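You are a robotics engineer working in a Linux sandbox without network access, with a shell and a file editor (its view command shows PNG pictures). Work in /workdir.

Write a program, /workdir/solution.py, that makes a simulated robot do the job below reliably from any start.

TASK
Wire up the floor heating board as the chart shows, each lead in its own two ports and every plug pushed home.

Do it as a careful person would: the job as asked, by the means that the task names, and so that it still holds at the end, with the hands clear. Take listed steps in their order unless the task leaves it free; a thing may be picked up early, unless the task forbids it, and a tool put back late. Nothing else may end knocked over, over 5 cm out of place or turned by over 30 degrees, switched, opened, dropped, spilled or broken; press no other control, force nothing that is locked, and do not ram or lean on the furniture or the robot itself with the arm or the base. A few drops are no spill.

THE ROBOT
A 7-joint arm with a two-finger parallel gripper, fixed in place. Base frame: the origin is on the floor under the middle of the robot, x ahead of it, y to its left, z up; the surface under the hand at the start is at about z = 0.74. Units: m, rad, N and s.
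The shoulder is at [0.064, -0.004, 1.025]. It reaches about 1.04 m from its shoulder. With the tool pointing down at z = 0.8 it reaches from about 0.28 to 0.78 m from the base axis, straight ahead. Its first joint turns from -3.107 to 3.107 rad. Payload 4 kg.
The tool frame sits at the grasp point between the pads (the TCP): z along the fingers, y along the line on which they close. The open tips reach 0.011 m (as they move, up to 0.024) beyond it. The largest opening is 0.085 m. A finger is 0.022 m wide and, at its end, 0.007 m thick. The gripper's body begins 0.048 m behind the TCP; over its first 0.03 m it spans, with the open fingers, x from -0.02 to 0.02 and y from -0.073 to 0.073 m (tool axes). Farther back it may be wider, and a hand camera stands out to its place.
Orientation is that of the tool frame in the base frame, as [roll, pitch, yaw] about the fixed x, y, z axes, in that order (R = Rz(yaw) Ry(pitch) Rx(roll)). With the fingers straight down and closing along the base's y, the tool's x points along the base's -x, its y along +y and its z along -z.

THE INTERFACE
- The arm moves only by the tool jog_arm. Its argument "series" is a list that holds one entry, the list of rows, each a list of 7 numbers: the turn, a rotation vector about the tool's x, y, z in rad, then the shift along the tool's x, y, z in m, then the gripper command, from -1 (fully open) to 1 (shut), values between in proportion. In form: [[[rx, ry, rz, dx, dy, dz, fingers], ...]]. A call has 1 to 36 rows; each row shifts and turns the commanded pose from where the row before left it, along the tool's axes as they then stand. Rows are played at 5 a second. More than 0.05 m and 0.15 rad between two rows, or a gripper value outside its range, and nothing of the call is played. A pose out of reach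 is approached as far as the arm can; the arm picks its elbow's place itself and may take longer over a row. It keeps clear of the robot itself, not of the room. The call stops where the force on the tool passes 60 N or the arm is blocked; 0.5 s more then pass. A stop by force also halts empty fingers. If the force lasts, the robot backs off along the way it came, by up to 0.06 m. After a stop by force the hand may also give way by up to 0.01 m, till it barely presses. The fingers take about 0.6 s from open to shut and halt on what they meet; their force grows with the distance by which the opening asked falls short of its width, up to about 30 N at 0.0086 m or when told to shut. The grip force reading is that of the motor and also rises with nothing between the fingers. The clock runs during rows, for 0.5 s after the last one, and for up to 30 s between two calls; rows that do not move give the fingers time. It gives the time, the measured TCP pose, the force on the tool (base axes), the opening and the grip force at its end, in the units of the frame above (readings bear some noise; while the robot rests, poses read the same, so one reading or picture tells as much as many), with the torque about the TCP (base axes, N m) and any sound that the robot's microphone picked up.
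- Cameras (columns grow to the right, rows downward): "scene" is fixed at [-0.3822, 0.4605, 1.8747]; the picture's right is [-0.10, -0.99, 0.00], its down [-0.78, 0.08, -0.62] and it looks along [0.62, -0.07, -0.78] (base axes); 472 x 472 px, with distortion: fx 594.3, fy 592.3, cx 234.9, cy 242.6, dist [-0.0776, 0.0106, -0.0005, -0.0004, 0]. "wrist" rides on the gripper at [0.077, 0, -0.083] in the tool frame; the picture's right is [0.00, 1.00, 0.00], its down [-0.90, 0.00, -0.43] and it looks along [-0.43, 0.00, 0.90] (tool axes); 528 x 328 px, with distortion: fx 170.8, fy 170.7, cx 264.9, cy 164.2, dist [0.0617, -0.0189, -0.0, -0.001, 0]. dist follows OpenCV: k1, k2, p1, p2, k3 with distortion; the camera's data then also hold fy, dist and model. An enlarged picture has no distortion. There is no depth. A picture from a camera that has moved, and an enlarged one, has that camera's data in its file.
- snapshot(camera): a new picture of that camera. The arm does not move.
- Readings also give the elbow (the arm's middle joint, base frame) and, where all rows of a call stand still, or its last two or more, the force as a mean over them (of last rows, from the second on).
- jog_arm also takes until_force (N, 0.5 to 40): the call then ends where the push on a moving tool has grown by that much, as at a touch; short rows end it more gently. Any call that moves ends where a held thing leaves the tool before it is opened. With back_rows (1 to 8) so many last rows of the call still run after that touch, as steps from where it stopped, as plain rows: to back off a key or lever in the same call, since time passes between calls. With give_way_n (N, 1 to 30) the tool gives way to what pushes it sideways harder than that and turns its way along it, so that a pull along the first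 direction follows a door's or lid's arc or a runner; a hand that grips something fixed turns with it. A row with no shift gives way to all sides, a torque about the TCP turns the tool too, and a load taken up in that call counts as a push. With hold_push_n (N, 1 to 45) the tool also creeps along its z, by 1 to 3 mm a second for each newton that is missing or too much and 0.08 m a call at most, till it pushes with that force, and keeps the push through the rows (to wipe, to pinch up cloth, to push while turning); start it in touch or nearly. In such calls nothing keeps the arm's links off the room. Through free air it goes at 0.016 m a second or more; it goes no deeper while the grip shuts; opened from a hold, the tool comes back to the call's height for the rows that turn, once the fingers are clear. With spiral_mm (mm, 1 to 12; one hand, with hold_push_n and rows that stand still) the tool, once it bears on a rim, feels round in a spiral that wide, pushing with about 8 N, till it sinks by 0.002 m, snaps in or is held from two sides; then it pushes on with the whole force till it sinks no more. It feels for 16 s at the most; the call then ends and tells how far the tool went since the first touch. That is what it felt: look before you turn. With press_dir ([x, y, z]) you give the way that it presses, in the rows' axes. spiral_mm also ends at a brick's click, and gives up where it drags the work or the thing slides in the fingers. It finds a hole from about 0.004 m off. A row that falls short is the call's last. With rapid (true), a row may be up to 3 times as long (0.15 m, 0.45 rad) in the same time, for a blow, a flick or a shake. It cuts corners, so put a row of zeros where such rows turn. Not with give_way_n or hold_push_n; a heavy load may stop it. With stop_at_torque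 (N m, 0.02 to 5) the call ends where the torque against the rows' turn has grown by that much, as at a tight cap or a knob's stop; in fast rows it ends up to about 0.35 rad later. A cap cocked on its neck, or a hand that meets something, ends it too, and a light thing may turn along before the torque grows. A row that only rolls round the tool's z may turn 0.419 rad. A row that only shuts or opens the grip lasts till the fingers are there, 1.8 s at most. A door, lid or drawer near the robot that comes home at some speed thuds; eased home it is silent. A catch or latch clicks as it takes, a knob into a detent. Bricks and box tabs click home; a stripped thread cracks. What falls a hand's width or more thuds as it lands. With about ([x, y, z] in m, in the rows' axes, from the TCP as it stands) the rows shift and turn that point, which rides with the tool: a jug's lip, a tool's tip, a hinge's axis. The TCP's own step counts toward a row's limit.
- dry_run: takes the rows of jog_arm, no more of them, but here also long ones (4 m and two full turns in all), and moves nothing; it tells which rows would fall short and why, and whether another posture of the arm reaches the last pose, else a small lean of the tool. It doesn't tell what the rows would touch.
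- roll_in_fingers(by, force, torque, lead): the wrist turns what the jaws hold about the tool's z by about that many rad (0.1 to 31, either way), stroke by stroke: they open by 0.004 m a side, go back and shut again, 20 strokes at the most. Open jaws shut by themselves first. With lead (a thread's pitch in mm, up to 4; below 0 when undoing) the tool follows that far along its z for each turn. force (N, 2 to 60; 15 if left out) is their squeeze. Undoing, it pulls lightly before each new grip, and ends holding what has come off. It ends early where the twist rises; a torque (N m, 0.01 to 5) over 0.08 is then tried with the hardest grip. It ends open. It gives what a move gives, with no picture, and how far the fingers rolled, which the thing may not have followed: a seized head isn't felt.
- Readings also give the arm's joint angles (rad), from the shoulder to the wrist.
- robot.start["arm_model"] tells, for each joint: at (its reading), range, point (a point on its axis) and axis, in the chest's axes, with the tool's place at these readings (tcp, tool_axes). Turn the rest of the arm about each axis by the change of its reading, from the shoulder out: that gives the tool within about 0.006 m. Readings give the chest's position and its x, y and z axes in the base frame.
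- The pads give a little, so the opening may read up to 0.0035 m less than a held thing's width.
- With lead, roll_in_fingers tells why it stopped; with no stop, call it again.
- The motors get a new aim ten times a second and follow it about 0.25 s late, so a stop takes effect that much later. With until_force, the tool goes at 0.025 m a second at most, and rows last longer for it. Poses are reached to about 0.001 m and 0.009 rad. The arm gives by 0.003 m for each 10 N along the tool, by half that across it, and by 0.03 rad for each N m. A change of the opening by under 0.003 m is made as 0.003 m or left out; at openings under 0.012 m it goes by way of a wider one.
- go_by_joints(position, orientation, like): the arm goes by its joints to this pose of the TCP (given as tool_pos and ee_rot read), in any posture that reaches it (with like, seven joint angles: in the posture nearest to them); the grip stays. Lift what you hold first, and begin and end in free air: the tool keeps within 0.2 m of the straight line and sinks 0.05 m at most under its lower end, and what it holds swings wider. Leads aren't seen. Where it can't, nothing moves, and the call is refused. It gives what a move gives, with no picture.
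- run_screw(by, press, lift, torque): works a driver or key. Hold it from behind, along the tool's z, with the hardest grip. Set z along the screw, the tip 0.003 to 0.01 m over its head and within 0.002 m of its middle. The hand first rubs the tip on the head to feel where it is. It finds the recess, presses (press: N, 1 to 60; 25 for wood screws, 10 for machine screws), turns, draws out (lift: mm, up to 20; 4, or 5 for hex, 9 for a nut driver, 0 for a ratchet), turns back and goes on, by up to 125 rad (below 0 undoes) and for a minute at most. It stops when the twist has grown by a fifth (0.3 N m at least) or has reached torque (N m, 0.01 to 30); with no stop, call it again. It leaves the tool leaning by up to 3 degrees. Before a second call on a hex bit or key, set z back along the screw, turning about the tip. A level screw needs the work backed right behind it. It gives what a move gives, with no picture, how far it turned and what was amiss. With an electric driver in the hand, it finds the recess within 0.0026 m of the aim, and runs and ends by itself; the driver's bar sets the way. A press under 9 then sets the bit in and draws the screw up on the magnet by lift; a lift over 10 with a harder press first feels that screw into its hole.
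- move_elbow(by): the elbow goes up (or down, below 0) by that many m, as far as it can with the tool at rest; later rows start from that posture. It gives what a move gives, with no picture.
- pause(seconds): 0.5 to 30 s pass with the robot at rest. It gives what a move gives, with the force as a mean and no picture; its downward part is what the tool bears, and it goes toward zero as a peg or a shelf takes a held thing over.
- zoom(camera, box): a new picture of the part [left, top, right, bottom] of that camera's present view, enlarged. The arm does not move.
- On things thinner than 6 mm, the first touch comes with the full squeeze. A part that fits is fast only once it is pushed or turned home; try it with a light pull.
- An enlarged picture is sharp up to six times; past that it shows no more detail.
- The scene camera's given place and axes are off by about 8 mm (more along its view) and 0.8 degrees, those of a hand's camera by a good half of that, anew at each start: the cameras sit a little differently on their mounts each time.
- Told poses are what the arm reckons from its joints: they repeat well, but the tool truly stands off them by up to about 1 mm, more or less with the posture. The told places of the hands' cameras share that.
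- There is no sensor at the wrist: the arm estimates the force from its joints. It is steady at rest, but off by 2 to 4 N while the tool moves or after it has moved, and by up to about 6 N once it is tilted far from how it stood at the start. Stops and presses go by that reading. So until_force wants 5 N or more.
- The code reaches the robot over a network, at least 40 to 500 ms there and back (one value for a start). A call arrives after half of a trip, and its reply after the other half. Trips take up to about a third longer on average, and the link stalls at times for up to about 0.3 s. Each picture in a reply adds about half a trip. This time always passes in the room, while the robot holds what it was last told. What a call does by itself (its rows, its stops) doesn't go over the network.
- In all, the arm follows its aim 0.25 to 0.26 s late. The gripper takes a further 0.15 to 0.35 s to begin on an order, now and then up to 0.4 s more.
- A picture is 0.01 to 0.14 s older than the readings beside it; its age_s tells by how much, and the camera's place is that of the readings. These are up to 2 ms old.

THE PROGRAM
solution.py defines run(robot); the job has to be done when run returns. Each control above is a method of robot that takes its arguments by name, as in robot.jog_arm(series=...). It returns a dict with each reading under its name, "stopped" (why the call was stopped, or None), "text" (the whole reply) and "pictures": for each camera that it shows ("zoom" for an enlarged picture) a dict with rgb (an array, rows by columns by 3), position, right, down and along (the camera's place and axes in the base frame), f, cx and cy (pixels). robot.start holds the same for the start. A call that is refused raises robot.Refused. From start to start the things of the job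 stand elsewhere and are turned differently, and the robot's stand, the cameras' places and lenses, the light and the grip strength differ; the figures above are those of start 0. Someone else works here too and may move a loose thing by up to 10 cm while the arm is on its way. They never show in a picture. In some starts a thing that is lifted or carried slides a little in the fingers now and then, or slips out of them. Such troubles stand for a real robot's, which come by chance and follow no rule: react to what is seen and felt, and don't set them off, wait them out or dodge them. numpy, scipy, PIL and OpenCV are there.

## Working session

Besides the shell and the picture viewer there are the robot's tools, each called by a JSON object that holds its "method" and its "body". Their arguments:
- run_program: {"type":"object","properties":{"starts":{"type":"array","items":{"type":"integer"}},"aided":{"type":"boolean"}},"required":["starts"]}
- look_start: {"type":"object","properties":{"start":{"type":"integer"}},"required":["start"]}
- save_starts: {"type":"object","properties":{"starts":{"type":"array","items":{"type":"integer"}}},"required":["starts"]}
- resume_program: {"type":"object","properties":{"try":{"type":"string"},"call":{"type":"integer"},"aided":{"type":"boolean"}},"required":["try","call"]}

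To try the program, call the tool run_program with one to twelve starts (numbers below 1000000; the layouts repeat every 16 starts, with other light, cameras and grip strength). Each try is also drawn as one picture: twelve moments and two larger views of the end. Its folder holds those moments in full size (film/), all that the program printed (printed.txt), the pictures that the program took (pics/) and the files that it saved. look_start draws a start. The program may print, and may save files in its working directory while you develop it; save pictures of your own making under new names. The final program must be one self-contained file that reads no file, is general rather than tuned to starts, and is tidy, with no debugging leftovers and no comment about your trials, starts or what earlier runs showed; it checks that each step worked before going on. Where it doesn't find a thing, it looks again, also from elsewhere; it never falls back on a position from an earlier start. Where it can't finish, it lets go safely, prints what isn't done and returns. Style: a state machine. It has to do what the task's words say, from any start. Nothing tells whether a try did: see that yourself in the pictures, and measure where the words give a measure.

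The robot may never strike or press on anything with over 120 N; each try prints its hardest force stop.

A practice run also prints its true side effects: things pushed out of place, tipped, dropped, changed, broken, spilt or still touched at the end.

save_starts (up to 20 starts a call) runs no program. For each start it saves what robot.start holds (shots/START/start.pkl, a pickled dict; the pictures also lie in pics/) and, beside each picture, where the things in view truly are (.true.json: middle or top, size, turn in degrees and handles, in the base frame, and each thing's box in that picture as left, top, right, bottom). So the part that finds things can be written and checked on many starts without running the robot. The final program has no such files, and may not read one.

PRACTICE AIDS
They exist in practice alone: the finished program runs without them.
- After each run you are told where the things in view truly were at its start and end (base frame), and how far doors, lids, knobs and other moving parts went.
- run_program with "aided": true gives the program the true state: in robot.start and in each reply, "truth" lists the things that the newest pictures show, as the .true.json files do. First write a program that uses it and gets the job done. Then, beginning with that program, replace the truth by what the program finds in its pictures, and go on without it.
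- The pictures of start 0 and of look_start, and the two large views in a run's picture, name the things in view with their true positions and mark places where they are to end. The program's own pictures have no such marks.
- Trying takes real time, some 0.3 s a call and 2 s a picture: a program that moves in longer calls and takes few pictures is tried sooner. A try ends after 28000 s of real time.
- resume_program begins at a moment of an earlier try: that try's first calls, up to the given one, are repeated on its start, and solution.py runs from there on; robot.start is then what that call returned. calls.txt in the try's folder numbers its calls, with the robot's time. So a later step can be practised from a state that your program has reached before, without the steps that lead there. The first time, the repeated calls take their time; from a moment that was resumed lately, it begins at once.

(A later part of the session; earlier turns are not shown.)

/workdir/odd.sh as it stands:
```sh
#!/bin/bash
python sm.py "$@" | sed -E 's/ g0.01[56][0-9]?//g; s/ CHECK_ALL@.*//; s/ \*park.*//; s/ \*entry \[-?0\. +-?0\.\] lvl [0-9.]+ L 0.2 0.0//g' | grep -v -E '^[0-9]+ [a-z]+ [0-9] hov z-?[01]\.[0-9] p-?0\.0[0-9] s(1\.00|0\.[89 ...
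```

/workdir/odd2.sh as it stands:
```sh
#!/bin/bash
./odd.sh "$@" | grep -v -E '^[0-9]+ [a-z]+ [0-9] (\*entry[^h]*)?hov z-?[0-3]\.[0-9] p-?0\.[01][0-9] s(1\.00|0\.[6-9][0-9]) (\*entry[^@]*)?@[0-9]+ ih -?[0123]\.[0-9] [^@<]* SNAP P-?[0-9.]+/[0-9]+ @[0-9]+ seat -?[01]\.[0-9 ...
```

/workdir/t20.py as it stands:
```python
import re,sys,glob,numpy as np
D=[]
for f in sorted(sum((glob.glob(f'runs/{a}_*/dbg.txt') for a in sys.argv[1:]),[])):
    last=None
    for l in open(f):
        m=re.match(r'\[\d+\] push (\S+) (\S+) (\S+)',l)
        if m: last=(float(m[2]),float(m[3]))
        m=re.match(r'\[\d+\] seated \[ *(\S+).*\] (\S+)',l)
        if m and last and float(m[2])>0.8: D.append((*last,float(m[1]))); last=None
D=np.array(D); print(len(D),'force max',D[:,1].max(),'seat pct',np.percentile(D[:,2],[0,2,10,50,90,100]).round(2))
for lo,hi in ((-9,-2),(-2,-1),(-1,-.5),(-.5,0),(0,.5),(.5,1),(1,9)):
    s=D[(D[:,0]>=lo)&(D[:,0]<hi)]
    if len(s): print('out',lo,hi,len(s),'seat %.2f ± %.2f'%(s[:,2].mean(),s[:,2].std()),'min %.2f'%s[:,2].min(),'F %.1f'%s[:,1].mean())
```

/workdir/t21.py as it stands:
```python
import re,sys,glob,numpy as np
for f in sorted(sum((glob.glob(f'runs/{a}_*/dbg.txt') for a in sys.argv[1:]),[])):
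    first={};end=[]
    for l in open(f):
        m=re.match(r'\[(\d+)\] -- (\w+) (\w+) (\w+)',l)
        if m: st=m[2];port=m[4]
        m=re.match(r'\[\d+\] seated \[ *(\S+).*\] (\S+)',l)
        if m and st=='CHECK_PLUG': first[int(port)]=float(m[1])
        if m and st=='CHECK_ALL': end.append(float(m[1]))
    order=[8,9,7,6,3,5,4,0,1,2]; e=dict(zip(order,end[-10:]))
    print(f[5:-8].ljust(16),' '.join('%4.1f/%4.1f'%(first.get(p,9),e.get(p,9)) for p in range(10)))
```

{"method": "run_program", "body": {"starts": [123643,123490,123456,606,410009,420013]}}

```text
start 123643: the program ran to its end; ended at 743 s after 351 calls; force stops 0; side effects: none; picture: runs/027_start123643/film.png
truly, at the start (base frame, m): red lead middle [0.312, 0.284, 0.74]; red plug middle [0.349, 0.397, 0.748], turned -46.0 degrees; red plug middle [0.432, 0.318, 0.748], turned -49.0 degrees; blue lead middle [0.186, 0.515, 0.743]; blue plug middle [0.258, 0.614, 0.748], turned -63.0 degrees; blue plug middle [0.308, 0.514, 0.748], turned -63.0 degrees; yellow lead middle [0.405, 0.28, 0.744]; yellow plug middle [0.47, 0.389, 0.748], turned -54.0 degrees; yellow plug middle [0.522, 0.289, 0.748], turned -56.0 degrees; green lead middle [0.652, 0.095, 0.743]; green plug middle [0.747, 0.171, 0.748], turned -79.0 degrees; green plug middle [0.769, 0.061, 0.748], turned -79.0 degrees; black lead middle [0.447, 0.195, 0.744]; black plug middle [0.504, 0.315, 0.748], turned -47.0 degrees; black plug middle [0.557, 0.213, 0.748], turned -45.0 degrees
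truly, at the end (base frame, m): red lead middle [0.355, 0.475, 0.768]; red plug middle [0.35, 0.619, 0.785], turned -45.0 degrees; red plug middle [0.497, 0.472, 0.785], turned -45.0 degrees; blue lead middle [0.413, 0.424, 0.767]; blue plug middle [0.396, 0.573, 0.785], turned -44.0 degrees; blue plug middle [0.562, 0.407, 0.785], turned -46.0 degrees; yellow lead middle [0.415, 0.407, 0.761]; yellow plug middle [0.442, 0.527, 0.785], turned -45.0 degrees; yellow plug middle [0.53, 0.44, 0.785], turned -45.0 degrees; green lead middle [0.588, 0.233, 0.762]; green plug middle [0.628, 0.342, 0.785], turned -45.0 degrees; green plug middle [0.695, 0.275, 0.785], turned -45.0 degrees; black lead middle [0.615, 0.225, 0.769]; black plug middle [0.595, 0.374, 0.785], turned -45.0 degrees; black plug middle [0.772, 0.198, 0.785], turned -47.0 degrees
All ten plugs are home.

start 123490: the program ran to its end; ended at 591 s after 363 calls; force stops 0; side effects: none; picture: runs/027_start123490/film.png
truly, at the start (base frame, m): red lead middle [0.392, 0.228, 0.742]; red plug middle [0.381, 0.35, 0.748], turned -23.0 degrees; red plug middle [0.486, 0.306, 0.748], turned -22.0 degrees; blue lead middle [0.259, 0.459, 0.743]; blue plug middle [0.294, 0.576, 0.748], turned -44.0 degrees; blue plug middle [0.375, 0.499, 0.748], turned -44.0 degrees; yellow lead middle [0.439, 0.312, 0.743]; yellow plug middle [0.497, 0.42, 0.748], turned -56.0 degrees; yellow plug middle [0.559, 0.327, 0.748], turned -56.0 degrees; green lead middle [0.637, 0.038, 0.744]; green plug middle [0.646, 0.162, 0.748], turned -32.0 degrees; green plug middle [0.741, 0.099, 0.748], turned -32.0 degrees; black lead middle [0.597, 0.145, 0.743]; black plug middle [0.633, 0.262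, 0.748], turned -44.0 degrees; black plug middle [0.713, 0.184, 0.748], turned -44.0 degrees
truly, at the end (base frame, m): red lead middle [0.391, 0.442, 0.762]; red plug middle [0.386, 0.584, 0.785], turned -44.0 degrees; red plug middle [0.533, 0.437, 0.785], turned -45.0 degrees; blue lead middle [0.448, 0.389, 0.768]; blue plug middle [0.432, 0.538, 0.785], turned -45.0 degrees; blue plug middle [0.598, 0.372, 0.785], turned -45.0 degrees; yellow lead middle [0.446, 0.375, 0.762]; yellow plug middle [0.478, 0.492, 0.785], turned -45.0 degrees; yellow plug middle [0.565, 0.404, 0.785], turned -45.0 degrees; green lead middle [0.621, 0.199, 0.762]; green plug middle [0.663, 0.307, 0.785], turned -45.0 degrees; green plug middle [0.73, 0.24, 0.785], turned -45.0 degrees; black lead middle [0.655, 0.187, 0.77]; black plug middle [0.63, 0.339, 0.785], turned -45.0 degrees; black plug middle [0.808, 0.162, 0.785], turned -45.0 degrees
All ten plugs are home.

start 123456: the program ran to its end; ended at 698 s after 363 calls; force stops 0; side effects: none; picture: runs/027_start123456/film.png
truly, at the start (base frame, m): red lead middle [0.299, 0.287, 0.744]; red plug middle [0.366, 0.392, 0.748], turned -57.0 degrees; red plug middle [0.42, 0.291, 0.748], turned -60.0 degrees; blue lead middle [0.146, 0.467, 0.743]; blue plug middle [0.213, 0.569, 0.748], turned -60.0 degrees; blue plug middle [0.268, 0.472, 0.748], turned -60.0 degrees; yellow lead middle [0.388, 0.27, 0.743]; yellow plug middle [0.459, 0.369, 0.748], turned -63.0 degrees; yellow plug middle [0.51, 0.269, 0.748], turned -62.0 degrees; green lead middle [0.516, 0.024, 0.742]; green plug middle [0.583, 0.128, 0.748], turned -52.0 degrees; green plug middle [0.626, 0.047, 0.748], turned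 -52.0 degrees; black lead middle [0.527, 0.135, 0.743]; black plug middle [0.563, 0.252, 0.748], turned -44.0 degrees; black plug middle [0.643, 0.173, 0.748], turned -44.0 degrees
truly, at the end (base frame, m): red lead middle [0.321, 0.441, 0.762]; red plug middle [0.315, 0.584, 0.785], turned -44.0 degrees; red plug middle [0.462, 0.437, 0.785], turned -45.0 degrees; blue lead middle [0.378, 0.388, 0.769]; blue plug middle [0.361, 0.538, 0.786], turned -45.0 degrees; blue plug middle [0.527, 0.372, 0.785], turned -46.0 degrees; yellow lead middle [0.377, 0.374, 0.762]; yellow plug middle [0.407, 0.492, 0.785], turned -45.0 degrees; yellow plug middle [0.495, 0.404, 0.785], turned -45.0 degrees; green lead middle [0.551, 0.199, 0.762]; green plug middle [0.592, 0.307, 0.785], turned -45.0 degrees; green plug middle [0.659, 0.24, 0.785], turned -45.0 degrees; black lead middle [0.584, 0.187, 0.77]; black plug middle [0.56, 0.339, 0.785], turned -45.0 degrees; black plug middle [0.737, 0.162, 0.785], turned -45.0 degrees; wiring chart middle [0.68, 0.673, 0.873], turned -47.0 degrees
All ten plugs are home.

start 606: the program ran to its end; ended at 725 s after 366 calls; force stops 0; side effects: none; picture: runs/027_start606/film.png
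truly, at the start (base frame, m): red lead middle [0.219, 0.369, 0.743]; red plug middle [0.27, 0.48, 0.748], turned -52.0 degrees; red plug middle [0.339, 0.391, 0.748], turned -52.0 degrees; blue lead middle [0.045, 0.441, 0.743]; blue plug middle [0.112, 0.544, 0.748], turned -60.0 degrees; blue plug middle [0.167, 0.446, 0.748], turned -60.0 degrees; yellow lead middle [0.431, 0.185, 0.743]; yellow plug middle [0.455, 0.304, 0.748], turned -40.0 degrees; yellow plug middle [0.543, 0.235, 0.748], turned -40.0 degrees; green lead middle [0.537, 0.04, 0.743]; green plug middle [0.498, 0.156, 0.748], turned -9.0 degrees; green plug middle [0.609, 0.139, 0.748], turned -9.0 degrees; black lead middle [0.358, 0.236, 0.744]; black plug middle [0.426, 0.339, 0.748], turned -61.0 degrees; black plug middle [0.48, 0.241, 0.748], turned -60.0 degrees
truly, at the end (base frame, m): red lead middle [0.25, 0.442, 0.762]; red plug middle [0.244, 0.584, 0.785], turned -45.0 degrees; red plug middle [0.391, 0.437, 0.785], turned -45.0 degrees; blue lead middle [0.307, 0.388, 0.769]; blue plug middle [0.29, 0.538, 0.786], turned -45.0 degrees; blue plug middle [0.456, 0.372, 0.785], turned -45.0 degrees; yellow lead middle [0.305, 0.374, 0.762]; yellow plug middle [0.336, 0.492, 0.785], turned -45.0 degrees; yellow plug middle [0.424, 0.404, 0.785], turned -45.0 degrees; green lead middle [0.481, 0.198, 0.764]; green plug middle [0.522, 0.307, 0.785], turned -45.0 degrees; green plug middle [0.589, 0.239, 0.785], turned -45.0 degrees; black lead middle [0.508, 0.225, 0.776]; black plug middle [0.488, 0.339, 0.785], turned -48.0 degrees; black plug middle [0.666, 0.161, 0.785], turned -44.0 degrees
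All ten plugs are home.

start 410009: the program ran to its end; ended at 644 s after 365 calls; force stops 0; side effects: none; picture: runs/027_start410009/film.png
truly, at the start (base frame, m): red lead middle [0.321, 0.181, 0.743]; red plug middle [0.323, 0.299, 0.748], turned -32.0 degrees; red plug middle [0.424, 0.251, 0.748], turned -29.0 degrees; blue lead middle [0.159, 0.442, 0.743]; blue plug middle [0.156, 0.564, 0.748], turned -25.0 degrees; blue plug middle [0.257, 0.516, 0.748], turned -25.0 degrees; yellow lead middle [0.378, 0.222, 0.743]; yellow plug middle [0.421, 0.338, 0.748], turned -49.0 degrees; yellow plug middle [0.495, 0.253, 0.748], turned -44.0 degrees; green lead middle [0.474, 0.035, 0.744]; green plug middle [0.49, 0.156, 0.748], turned -33.0 degrees; green plug middle [0.581, 0.093, 0.748], turned -34.0 degrees; black lead middle [0.503, 0.104, 0.743]; black plug middle [0.525, 0.224, 0.748], turned -38.0 degrees; black plug middle [0.614, 0.156, 0.748], turned -38.0 degrees
truly, at the end (base frame, m): red lead middle [0.286, 0.405, 0.762]; red plug middle [0.28, 0.548, 0.785], turned -44.0 degrees; red plug middle [0.427, 0.402, 0.785], turned -45.0 degrees; blue lead middle [0.343, 0.353, 0.769]; blue plug middle [0.326, 0.502, 0.785], turned -45.0 degrees; blue plug middle [0.492, 0.337, 0.785], turned -46.0 degrees; yellow lead middle [0.342, 0.338, 0.762]; yellow plug middle [0.372, 0.456, 0.785], turned -45.0 degrees; yellow plug middle [0.459, 0.369, 0.785], turned -45.0 degrees; green lead middle [0.516, 0.163, 0.764]; green plug middle [0.557, 0.271, 0.785], turned -45.0 degrees; green plug middle [0.624, 0.204, 0.785], turned -45.0 degrees; black lead middle [0.546, 0.153, 0.773]; black plug middle [0.524, 0.304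, 0.785], turned -45.0 degrees; black plug middle [0.702, 0.126, 0.785], turned -45.0 degrees
All ten plugs are home.

start 420013: the program ran to its end; ended at 696 s after 366 calls; force stops 0; side effects: none; picture: runs/027_start420013/film.png
truly, at the start (base frame, m): red lead middle [0.251, 0.39, 0.743]; red plug middle [0.236, 0.511, 0.748], turned -20.0 degrees; red plug middle [0.341, 0.473, 0.748], turned -20.0 degrees; blue lead middle [0.117, 0.536, 0.743]; blue plug middle [0.11, 0.658, 0.748], turned -24.0 degrees; blue plug middle [0.212, 0.613, 0.748], turned -24.0 degrees; yellow lead middle [0.352, 0.307, 0.743]; yellow plug middle [0.371, 0.427, 0.748], turned -37.0 degrees; yellow plug middle [0.461, 0.361, 0.748], turned -37.0 degrees; green lead middle [0.622, 0.08, 0.743]; green plug middle [0.648, 0.199, 0.748], turned -40.0 degrees; green plug middle [0.735, 0.128, 0.748], turned -40.0 degrees; black lead middle [0.32, 0.202, 0.74]; black plug middle [0.342, 0.323, 0.749], turned -38.0 degrees; black plug middle [0.431, 0.254, 0.748], turned -38.0 degrees
truly, at the end (base frame, m): red lead middle [0.25, 0.512, 0.762]; red plug middle [0.244, 0.654, 0.785], turned -44.0 degrees; red plug middle [0.391, 0.508, 0.785], turned -45.0 degrees; blue lead middle [0.307, 0.459, 0.769]; blue plug middle [0.29, 0.609, 0.785], turned -45.0 degrees; blue plug middle [0.456, 0.443, 0.785], turned -46.0 degrees; yellow lead middle [0.306, 0.444, 0.762]; yellow plug middle [0.336, 0.563, 0.785], turned -45.0 degrees; yellow plug middle [0.424, 0.475, 0.785], turned -45.0 degrees; green lead middle [0.48, 0.269, 0.763]; green plug middle [0.521, 0.377, 0.785], turned -45.0 degrees; green plug middle [0.589, 0.31, 0.785], turned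 -45.0 degrees; black lead middle [0.515, 0.259, 0.763]; black plug middle [0.489, 0.41, 0.785], turned -45.0 degrees; black plug middle [0.666, 0.232, 0.785], turned -45.0 degrees; wiring chart middle [0.604, 0.711, 0.873], turned -58.0 degrees
All ten plugs are home.
```

```bash
cd /workdir; ls; cat fin.sh; cat mk.sh; python t20.py 027; python t21.py 027; ./odd2.sh $(cd runs; ls -d 027_*)
```

```text
ba0.py
ba8.pkl
bak5
c1.py
cal.py
calls.py
col.py
core.py
dev.py
drop.py
exp1.py
fin.sh
final.py
final_v5a.py
jt.py
lay.py
lays.py
lg.py
lib0.py
mk.sh
mont.py
mv.py
odd.sh
odd2.sh
oor.py
p1.py
p2.py
p3.py
p4.py
p5.py
p6.py
p6_old.py
pics
runs
shots
sm.py
solution.py
start0
t1.py
t10.py
t11.py
t12.py
t13.py
t14.py
t15.py
t16.py
t17.py
t18.py
t19.py
t2.py
t20.py
t21.py
t3.py
t4.py
t5.py
t6.py
t7.py
t8.py
t9.py
v
zs.py
#!/bin/bash
cd /workdir; cat p1.py p2.py p3.py p4.py p5.py p6.py | grep -v -E '^\s*\[?dbg(_truth)?\(' > final.py; grep -c dbg final.py; grep -n '.\{121,\}' final.py; python -m pyflakes final.py 2>/dev/null; python -c "import final"
#!/bin/bash
cd /workdir; cat p1.py p2.py p3.py p4.py p5.py p6.py > core.py; cat core.py dev.py > solution.py; python -c "import solution"
60 force max 29.9 seat pct [-0.26 -0.24 -0.01  0.4   0.72  0.95]
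out -2 -1 7 seat 0.33 ± 0.28 min -0.01 F 25.5
out -1 -0.5 22 seat 0.43 ± 0.25 min -0.19 F 21.8
out -0.5 0 27 seat 0.33 ± 0.31 min -0.26 F 19.9
out 0 0.5 4 seat 0.28 ± 0.10 min 0.17 F 18.2
027_start123456   0.2/ 0.1  0.2/ 0.2  0.5/ 0.3  0.4/ 0.3  0.6/ 0.4  0.4/ 0.3  0.6/ 0.5  0.5/ 0.5  0.6/ 0.6  0.7/ 0.8
027_start123490  -0.0/-0.2 -0.3/-0.4  0.0/-0.2  0.1/ 0.1 -0.1/ 0.2 -0.0/-0.0  0.5/ 1.0  0.1/ 0.2  0.5/ 0.5  0.2/ 0.5
027_start123643  -0.2/ 0.1 -0.2/-0.1  0.1/-0.0  0.1/-0.0  0.2/-0.0  0.0/-0.1  0.1/ 0.3  0.3/ 0.1  0.2/ 0.1 -0.1/-0.0
027_start410009   0.4/ 0.3  0.2/ 0.2  0.4/ 0.3  0.5/ 0.5  0.5/ 0.5  0.5/ 0.2  0.7/ 0.5  0.5/ 0.3  0.3/ 0.5  0.7/ 0.7
027_start420013   0.2/-0.1  0.4/ 0.0  0.5/ 0.0  0.7/ 0.4  0.6/ 0.5  0.8/ 0.3  0.5/ 0.7  0.5/ 0.6  0.9/ 0.7  0.9/ 0.9
027_start606      0.7/ 0.7  0.4/ 0.5  0.6/ 0.6  0.7/ 0.4  0.5/ 0.4  0.2/ 0.2  0.5/ 0.0  0.3/ 0.4  0.4/ 0.4  0.6/-0.0
== 027_start123456
314 blue 1 hov z0.2 p-0.00 s0.85 *entry [30.  0.] lvl 5.0 @324 ih -11.0 -0.2 -0.2 p-0.03 s1.00 h 0.3 -0.2 SET_DOWN@324 *spot [-0.055  0.235] [-0.11  0.22] < stopped in row 8: force >
== 027_start123490
== 027_start123643
191 red None hov z0.3 p-0.01 s0.87 *entry [-46.   0.] lvl 5.0 g0.0
220 black 6 hov z4.8 p0.02 s0.93 *entry [-12.   0.] lvl 6.6 @230 ih -0.9 0.1 0.6 p-0.04 s1.00 h -0.0 -0.6 P4.1/11 SNAP P-0.1/17 @241 seat 0.1 s0.96
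== 027_start410009
316 blue 1 hov z0.2 p-0.01 s0.83 *entry [27.  0.] lvl 5.0 @326 ih -5.7 -0.1 -0.3 p-0.03 s1.00 h 0.2 -0.5 SET_DOWN@326 *spot [-0.05   0.235] [-0.11  0.22] < stopped in row 8: force >
== 027_start420013
265 blue 1 hov z-0.3 p0.00 s0.81 *entry [20.  0.] lvl 5.0 @275 ih -5.5 0.6 0.1 p-0.02 s1.00 h -0.0 -0.7 SET_DOWN@275 *spot [-0.05   0.236] [-0.11  0.22] < stopped in row 8: force >
== 027_start606
227 yellow 4 hov z-0.1 p-0.00 s0.91 < stopped in row 6: force > @238 ih 0.2 0.7 0.6 p0.00 s1.00 h- P4.1/22 SNAP P-0.5/28 @251 seat 0.5 s0.97
```

```bash
cd /workdir; ./fin.sh; wc -l final.py; sed -n 1,420p final.py
```

```text
0
1528 final.py
"""Wires the floor heating board as its chart shows.

The program is a state machine (class Job).  It finds the board, measures its ports (which also
calibrates the hand camera), reads the chart and the port labels, and then takes one plug after
another to its port, checking every step by sight and by touch.
"""
import itertools
from collections import Counter
from dataclasses import dataclass
from enum import Enum, auto
from functools import cache, cached_property

import cv2
import numpy as np
from scipy.optimize import least_squares, linear_sum_assignment
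from scipy.spatial import KDTree
from scipy.spatial.transform import Rotation

UP = np.array([0.0, 0.0, 1.0])

# The board.  Its frame has the origin in the middle port, x into the board, y to the left, z up.
PORT_Y = np.array([0.300, 0.235, 0.170, 0.092, 0.046, 0.0, -0.046, -0.092, -0.187, -0.297])
BOX_PORTS = (3, 4, 5, 6, 7)
DEVICE_PORTS = (0, 1, 2, 8, 9)
PORT_HEIGHT = 0.046
PORT_RADIUS = 0.0034
LABEL_HEIGHT = 0.0225
CAP_X, CAP_Z = 0.047, 0.050
BOARD_FRONT, BOARD_HALF_LENGTH, BOARD_TOP = -0.012, 0.37, 0.060
TABLE_Z = 0.74

# A plug.  Its frame has the origin in the middle of the body and x along the pin.
BODY_LENGTH, BODY_WIDTH, BODY_ROUNDING = 0.028, 0.016, 0.003
BOOT_LENGTH, BOOT_RADII = 0.010, (0.0047, 0.0030)
PIN_LENGTH = 0.010
CORD_RADIUS, CORD_LENGTH = 0.002, 0.36
COLOURS = ("red", "blue", "yellow", "green", "black")

# The hand and the arm.
MAX_GAP = 0.085
FINGER_REACH = 0.024
FINGER_WIDTH, FINGER_THICKNESS = 0.022, 0.007
PAD_GIVE = 0.0002   # metres per newton by which a held plug yields to a push
CAMERA_IN_TOOL = np.array([0.077, 0.0, -0.083])
CALIBRATION_SPREAD = np.repeat([0.0015, 0.01, 0.02], [7, 3, 3])  # joint offsets; shift and turn of the camera
WORKING_POSTURE = np.array([-0.4, 0.35, -0.7, 1.4, -2.9, -1.5, 0.0])    # joint angles, with the hand straight ahead

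# How the work is done.  Heights are those over the ports, levels those over the table.
LOOKOUT_Z = 1.12
TRAVEL_HEIGHT, CARRY_HEIGHT = 0.100, 0.026
LOW_LEVEL, OVER_CORD_LEVEL, OVER_PLUG_LEVEL, HOVER_LEVEL = 0.0015, 0.005, 0.018, 0.058
GRASP_GAP, CORD_GAP, GRIP_BEHIND = 0.026, 0.016, 0.004
GRASP_LEANS = (0.2, 0.28, 0.36, 0.44, 0.52)
GRASP_ROLLS = (0.0, 0.08, -0.08, 0.16, -0.16, 0.24, -0.24)
MAP_LEVELS = (0.008, 0.026, 0.044)
ASIDE_LIFT = 0.024
WIDEST_TURN = 1.75
AIM_BACK = 0.030
PUSH_STEP, HARDEST_PUSH = 0.003, 46.0
HOME_WITHIN = 0.0018
SETBACKS_PER_PLUG, MOVES_PER_LEAD = 16, 4

# How far a plug may be off its expected pose: shifts along, and turns about, its own axes.
LYING = np.array([0.005, 0.005, 0.0003, 0.02, 0.01, 0.2])
PROPPED = np.array([0.004, 0.004, 0.004, 0.1, 0.15, 0.2])
IN_HAND = np.array([0.003, 0.002, 0.002, 0.01, 0.1, 0.01])
IN_PORT = np.array([0.005, 0.001, 0.0003, 0.02, 0.01, 0.02])


# ---------------------------------------------------------------- geometry

@dataclass
class Pose:
    """A rigid frame: origin p and axes R (as columns)."""
    p: np.ndarray
    R: np.ndarray

    def __call__(self, points):
        return np.asarray(points, float) @ self.R.T + self.p

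    def __matmul__(self, other):
        return Pose(self(other.p), self.R @ other.R)

    def local(self, points):
        return (np.asarray(points, float) - self.p) @ self.R

    def inverse(self):
        return Pose(-self.p @ self.R, self.R.T)

    def shifted(self, by):
        return Pose(self.p + by, self.R)

    @property
    def heading(self):
        return np.arctan2(self.R[1, 0], self.R[0, 0])

    @property
    def pitch(self):
        return -np.arcsin(self.R[2, 0])


def rotation(yaw=0.0, pitch=0.0, roll=0.0):
    return Rotation.from_euler("xyz", [roll, pitch, yaw]).as_matrix()


def displacement(twist):
    """The frame that is shifted by the first three numbers and turned by the last three."""
    return Pose(twist[:3], Rotation.from_rotvec(twist[3:]).as_matrix())


def hand_axes(heading, lean=0.0, roll=0.0):
    """Fingers down and the camera looking along heading; lean points the fingers ahead."""
    return rotation(heading, 0.0, roll) @ rotation(0.0, np.pi - lean)


def wrap(angle):
    return (angle + np.pi) % (2 * np.pi) - np.pi


def angle_between(A, B):
    return Rotation.from_matrix(A.T @ B).magnitude()


def disc(diameter):
    size = int(diameter) // 2 * 2 + 1
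    return cv2.getStructuringElement(cv2.MORPH_ELLIPSE, (size, size))


def solid(mask, diameter):
    """The parts of a mask that are at least this many cells thick."""
    return cv2.morphologyEx(mask.astype(np.uint8), cv2.MORPH_OPEN, disc(diameter)) > 0


def grown(mask, diameter):
    return cv2.dilate(mask.astype(np.uint8), disc(diameter)) > 0


def blobs(mask, least=1):
    """The connected parts of a mask, each as an array of (column, row)."""
    count, labels, stats, _ = cv2.connectedComponentsWithStats(mask.astype(np.uint8))
    found = []
    for i in range(1, count):
        x, y, w, h, area = stats[i]
        if area >= least:
            rows, columns = np.nonzero(labels[y:y + h, x:x + w] == i)
            found.append(np.column_stack([columns + x, rows + y]).astype(np.float32))
    return found


class Grid:
    """A raster on a plane: columns run along across, rows along down."""

    def __init__(self, centre, across, down, size, cell):
        self.across, self.down, self.cell = across, down, cell
        self.columns, self.rows = (int(round(s / cell)) + 1 for s in size)
        self.corner = centre - cell * (across * (self.columns - 1) + down * (self.rows - 1)) / 2

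    def point(self, cells):
        cells = np.asarray(cells, float)
        return self.corner + self.cell * (cells[..., :1] * self.across + cells[..., 1:] * self.down)

    def cells(self, points):
        offset = (np.asarray(points) - self.corner) / self.cell
        return np.stack([offset @ self.across, offset @ self.down], -1)

    def points(self):
        return self.point(np.stack(np.meshgrid(np.arange(self.columns), np.arange(self.rows)), -1))


# ---------------------------------------------------------------- cameras

class View:
    """An undistorted picture with the pose of its camera."""

    def __init__(self, picture):
        self.f, self.centre = picture["f"], np.array([picture["cx"], picture["cy"]])
        self.rgb = np.asarray(picture["rgb"], np.float32)
        if "dist" in picture:
            told = np.array([[self.f, 0, self.centre[0]], [0, picture["fy"], self.centre[1]], [0, 0, 1]])
            ideal = told.copy()
            ideal[1, 1] = self.f
            self.rgb = cv2.undistort(self.rgb, told, np.asarray(picture["dist"], float), None, ideal)
        axes = np.column_stack([picture["right"], picture["down"], picture["along"]])
        self.camera = Pose(np.asarray(picture["position"], float), Rotation.from_matrix(axes).as_matrix())

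    def project(self, points):
        local = self.camera.local(points)
        return local[..., :2] / np.maximum(local[..., 2:], 1e-3) * self.f + self.centre

    def hit(self, pixels, origin, normal):
        """Where the rays of these pixels meet a plane."""
        flat = (np.asarray(pixels, float) - self.centre) / self.f
        rays = np.concatenate([flat, np.ones_like(flat[..., :1])], -1) @ self.camera.R.T
        return self.camera.p + rays * ((origin - self.camera.p) @ normal / (rays @ normal))[..., None]

    def scale(self, points):
        """Pixels per metre at these points."""
        return self.f / self.camera.local(points)[..., 2]

    def holds(self, pixels, margin=0):
        rows, columns = self.rgb.shape[:2]
        u, v = pixels[..., 0], pixels[..., 1]
        return (u >= margin) & (v >= margin) & (u <= columns - 1 - margin) & (v <= rows - 1 - margin)

    def rectify(self, grid):
        return sample(self.rgb, self.project(grid.points()))

    @cached_property
    def table_colour(self):
        """The prevailing colour among the light pixels of a pale, warm hue."""
        pixels = self.rgb[::3, ::3].reshape(-1, 3)
        r, g, b = np.log(pixels + 6.0).T
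        pale = (np.abs(r - g - 0.06) < 0.14) & (np.abs(g - b - 0.2) < 0.25) & (g > np.log(60))
        return bright_colour(pixels[pale] if pale.sum() > 200 else pixels)

    @cached_property
    def masks(self):
        return {colour: mask.astype(np.float32) for colour, mask in colour_masks(self.rgb, self.table_colour).items()}


@dataclass
class Calibration:
    """By how much the joints' readings are off, and the hand camera's offset from its told pose."""
    offsets: np.ndarray
    mount: Pose

    def correction(self, screws):
        """What turns told poses into true ones where the joints have these screws."""
        return displacement(self.offsets @ screws)


class HandView(View):
    """A picture of the hand camera, with the poses of the camera and the tool as calibrated."""

    def __init__(self, picture, told_tool, screws, calibration):
        super().__init__(picture)
        self.told_camera, self.told_tool, self.screws = self.camera, told_tool, screws
        self.calibrate(calibration)

    def calibrate(self, calibration):
        correction = calibration.correction(self.screws)
        self.camera, self.tool = correction @ self.told_camera @ calibration.mount, correction @ self.told_tool


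def sample(image, pixels):
    pixels = np.clip(pixels, -1e4, 1e4).astype(np.float32)
    return cv2.remap(image, pixels[..., 0], pixels[..., 1], cv2.INTER_LINEAR)


def colour_masks(rgb, reference):
    """A mask for each lead colour; reference is the colour of the table or of white paper."""
    r, g, b = np.moveaxis(np.log((rgb + 6.0) / (reference + 6.0)), -1, 0)
    brightest = np.maximum(np.maximum(r, g), b)
    masks = {
        "red": (r - g > 0.45) & (r - b > 0.35) & (b - g > -0.3),
        "blue": (b - r > 0.55) & (b - g > 0.22),
        "yellow": (g - b > np.maximum(0.48, 1.8 * (r - g))) & (r - g < 0.55) & (r - g > -0.1),
        "green": (g - r > 0.38) & (g - b > 0.1),
    }
    masks = {name: mask & (brightest > -1.7) for name, mask in masks.items()}
    masks["black"] = (r - np.clip(b - r, 0, 0.25) < -0.82) & ~np.any(list(masks.values()), axis=0)
    return masks


def bright_colour(rgb):
    """The prevailing colour of the lighter part of a picture."""
    pixels = rgb.reshape(-1, 3)
    light = pixels.sum(1)
    return np.median(pixels[light >= np.percentile(light, 55)], axis=0)


# ---------------------------------------------------------------- the board

def find_board(view):
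    """A rough pose of the board, from the row of three round blue actuator caps, or None."""
    level = UP * (TABLE_Z + PORT_HEIGHT + CAP_Z)
    r, g, b = np.moveaxis(np.log((view.rgb + 6.0) / (bright_colour(view.rgb) + 6.0)), -1, 0)
    caps = []
    for pixels in blobs((b - r > 0.58) & (b - g > 0.15) & (b > -1.2), least=8):
        points = view.hit(pixels, level, UP)
        spread = 4 * np.sqrt(np.linalg.eigvalsh(np.cov(points[:, :2].T)).clip(0))
        if spread[0] > 0.011 and spread[1] < 0.036 and view.scale(points[0]) > 0:
            caps.append(points.mean(0))
    pitch = PORT_Y[0] - PORT_Y[1]
    best, least = None, 0.014
    for first, middle, last in itertools.permutations(caps, 3):
        span = np.linalg.norm(first - last)
        left = (first - last) / span
        ahead = np.cross(left, UP)
        misfit = abs(span - 2 * pitch) + np.linalg.norm(first + last - 2 * middle)
        if misfit < least and ahead @ middle > 0:
            origin = (first + middle + last) / 3 - CAP_X * ahead - PORT_Y[1] * left - CAP_Z * UP
            best, least = Pose(origin, np.column_stack([ahead, left, UP])), misfit
    return best


def face_grid(board, y, z, size, cell):
    """A raster on the plane of the ports, upright as seen from the front."""
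    return Grid(board([0.0, y, z]), -board.R[:, 1], -UP, size, cell)


def port_likeness(view, grid, ring):
    """How much each cell looks like a port: a dark dot or, on a dark face, a light ring."""
    half = int(0.0065 / grid.cell)
    radius = np.hypot(*np.mgrid[-half:half + 1, -half:half + 1]) * grid.cell
    if ring:
        template = np.exp(-0.5 * ((radius - 0.0037) / 0.0004) ** 2)
    else:
        template = np.clip((radius - PORT_RADIUS) / grid.cell + 0.5, 0, 1)
    blur = 0.7 / (view.scale(grid.point([grid.columns / 2, grid.rows / 2])) * grid.cell)
    template = cv2.GaussianBlur(template.astype(np.float32), (0, 0), max(blur, 0.5))
    likeness = cv2.matchTemplate(view.rectify(grid).mean(2), template, cv2.TM_CCOEFF_NORMED)
    return np.pad(likeness, half, constant_values=-1)


def spot_port(view, board, index, within):
    """The point on the plane of the ports at which this picture shows a port, or None."""
    grid = face_grid(board, PORT_Y[index], 0.0, (2 * within + 0.014,) * 2, 0.00025)
    if view.scale(board([0, PORT_Y[index], 0])) <= 0:
        return None
    for ring, needed in ((False, 0.85), (True, 0.7)):
        likeness = port_likeness(view, grid, ring)
        _, best, _, (column, row) = cv2.minMaxLoc(likeness)
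        near = likeness[row - 1:row + 2, column - 1:column + 2]
        if best > needed and near.min() > 0:
            bend = [2 * best - near[1, 0] - near[1, 2], 2 * best - near[0, 1] - near[2, 1]]
            slope = [near[1, 2] - near[1, 0], near[2, 1] - near[0, 1]]
            point = grid.point([column, row] + np.divide(slope, 2 * np.maximum(bend, 1e-6)))
            if view.holds(view.project(point), 0.006 * view.scale(point)):
                return point
    return None


def match_port_row(view, rough):
    """Finds the row of ports near a rough board pose; gives the board's pose, or None."""
    grid = face_grid(rough, 0.0, 0.0, (0.84, 0.16), 0.0006)
    likeness = port_likeness(view, grid, ring=False)
    rows, columns = np.nonzero((likeness > 0.72) & (likeness == cv2.dilate(likeness, disc(15))))
    pixels = view.project(grid.point(np.column_stack([columns, rows])))
    dots = rough.local(view.hit(pixels[view.holds(pixels, 4)], rough.p, UP))[:, :2] @ [1, 1j]
    best, most = None, 6
    for a, b in itertools.permutations(dots, 2):
        for i, j in itertools.combinations(range(len(PORT_Y)), 2):
            turn = (a - b) / (1j * (PORT_Y[i] - PORT_Y[j]))
            if j - i < 4 or abs(abs(turn) - 1) > 0.07 or abs(np.angle(turn)) > 0.3:
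                continue
            expected = a + 1j * turn * (PORT_Y - PORT_Y[i])
            votes = np.clip(1 - (np.abs(expected[:, None] - dots).min(1) / 0.005) ** 2, 0, 1).sum()
            if votes > most:
                origin = a - 1j * turn * PORT_Y[i]
                best, most = Pose(np.array([origin.real, origin.imag, 0]), rotation(np.angle(turn))), votes
    return None if best is None else rough @ best


def adjust(board, sightings):
    """Fits the board's pose and the calibration to sightings (view, port index, pixel).

    Gives the board, the calibration and the typical misfit in metres."""
    def unpack(x):
        return Pose(board.p + x[:3], rotation(board.heading + x[3])), Calibration(x[4:11], displacement(x[11:]))

    def errors(fitted, calibration):
        for view in {view for view, _, _ in sightings}:
            view.calibrate(calibration)
        ports = fitted(np.outer(PORT_Y, [0, 1, 0]))
        return np.concatenate([(view.project(ports[i]) - pixel) / view.scale(ports[i]) for view, i, pixel in sightings])

    def misfits(x):
        height = board.p[2] + x[2] - TABLE_Z - PORT_HEIGHT
        return np.concatenate([errors(*unpack(x)) / 0.0003, x[4:] / CALIBRATION_SPREAD, [height / 0.0004]])

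    fit = unpack(least_squares(misfits, np.zeros(17), loss="soft_l1", f_scale=2.0, x_scale=0.001).x)
    return *fit, np.median(np.abs(errors(*fit)))


# ---------------------------------------------------------------- the robot

class Hand:
    """Moves the tool by poses in the base frame and takes pictures with its camera."""

    def __init__(self, robot):
        self.robot, self.reply, self.gap = robot, robot.start, MAX_GAP
        self.calibration = Calibration(np.zeros(7), displacement(np.zeros(6)))
        model = robot.start["arm_model"]
        self.joints = np.add(model["point"], robot.start["chest position"]), np.array(model["axis"]), model["at"]
        self.shoulder, elbow, wrist = self.joints[0][[1, 3, 5]]
        self.arm_length = np.linalg.norm(elbow - self.shoulder) + np.linalg.norm(wrist - elbow)
        self.hand_length = np.linalg.norm(np.subtract(model["tcp"], model["point"][5]))
        self.aim = self.pose
        self.lens = robot.start["pictures"]["wrist"]
        self.camera_in_tool = self.pose.inverse() @ View(self.lens).camera

    @property
    def screws(self):
        """For each joint, how its turning shifts and turns what lies beyond it (base frame)."""
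        link, screws = displacement(np.zeros(6)), []
        for point, axis, at, angle in zip(*self.joints, self.reply["joint angles"]):
            screws.append([*np.cross(link(point), link.R @ axis), *link.R @ axis])
            turn = Rotation.from_rotvec(axis * (angle - at)).as_matrix()
            link = link @ Pose(point - turn @ point, turn)
        return np.array(screws)

    @property
    def told_pose(self):
        axes = Rotation.from_euler("xyz", self.reply["ee_rot"]).as_matrix()
        return Pose(np.array(self.reply["tool_pos"], float), axes)

    @property
    def pose(self):
        return self.calibration.correction(self.screws) @ self.told_pose

    @property
    def force(self):
        return np.array(self.reply.get("mean force", self.reply["force"]), float)

    def reaches(self, pose):
        wrist = pose([0, 0, -self.hand_length])
        return np.linalg.norm(wrist - self.shoulder) < 0.955 * self.arm_length

    def stand(self, tool_point, target, heading, lean=0.0, more_lean=0.5):
```

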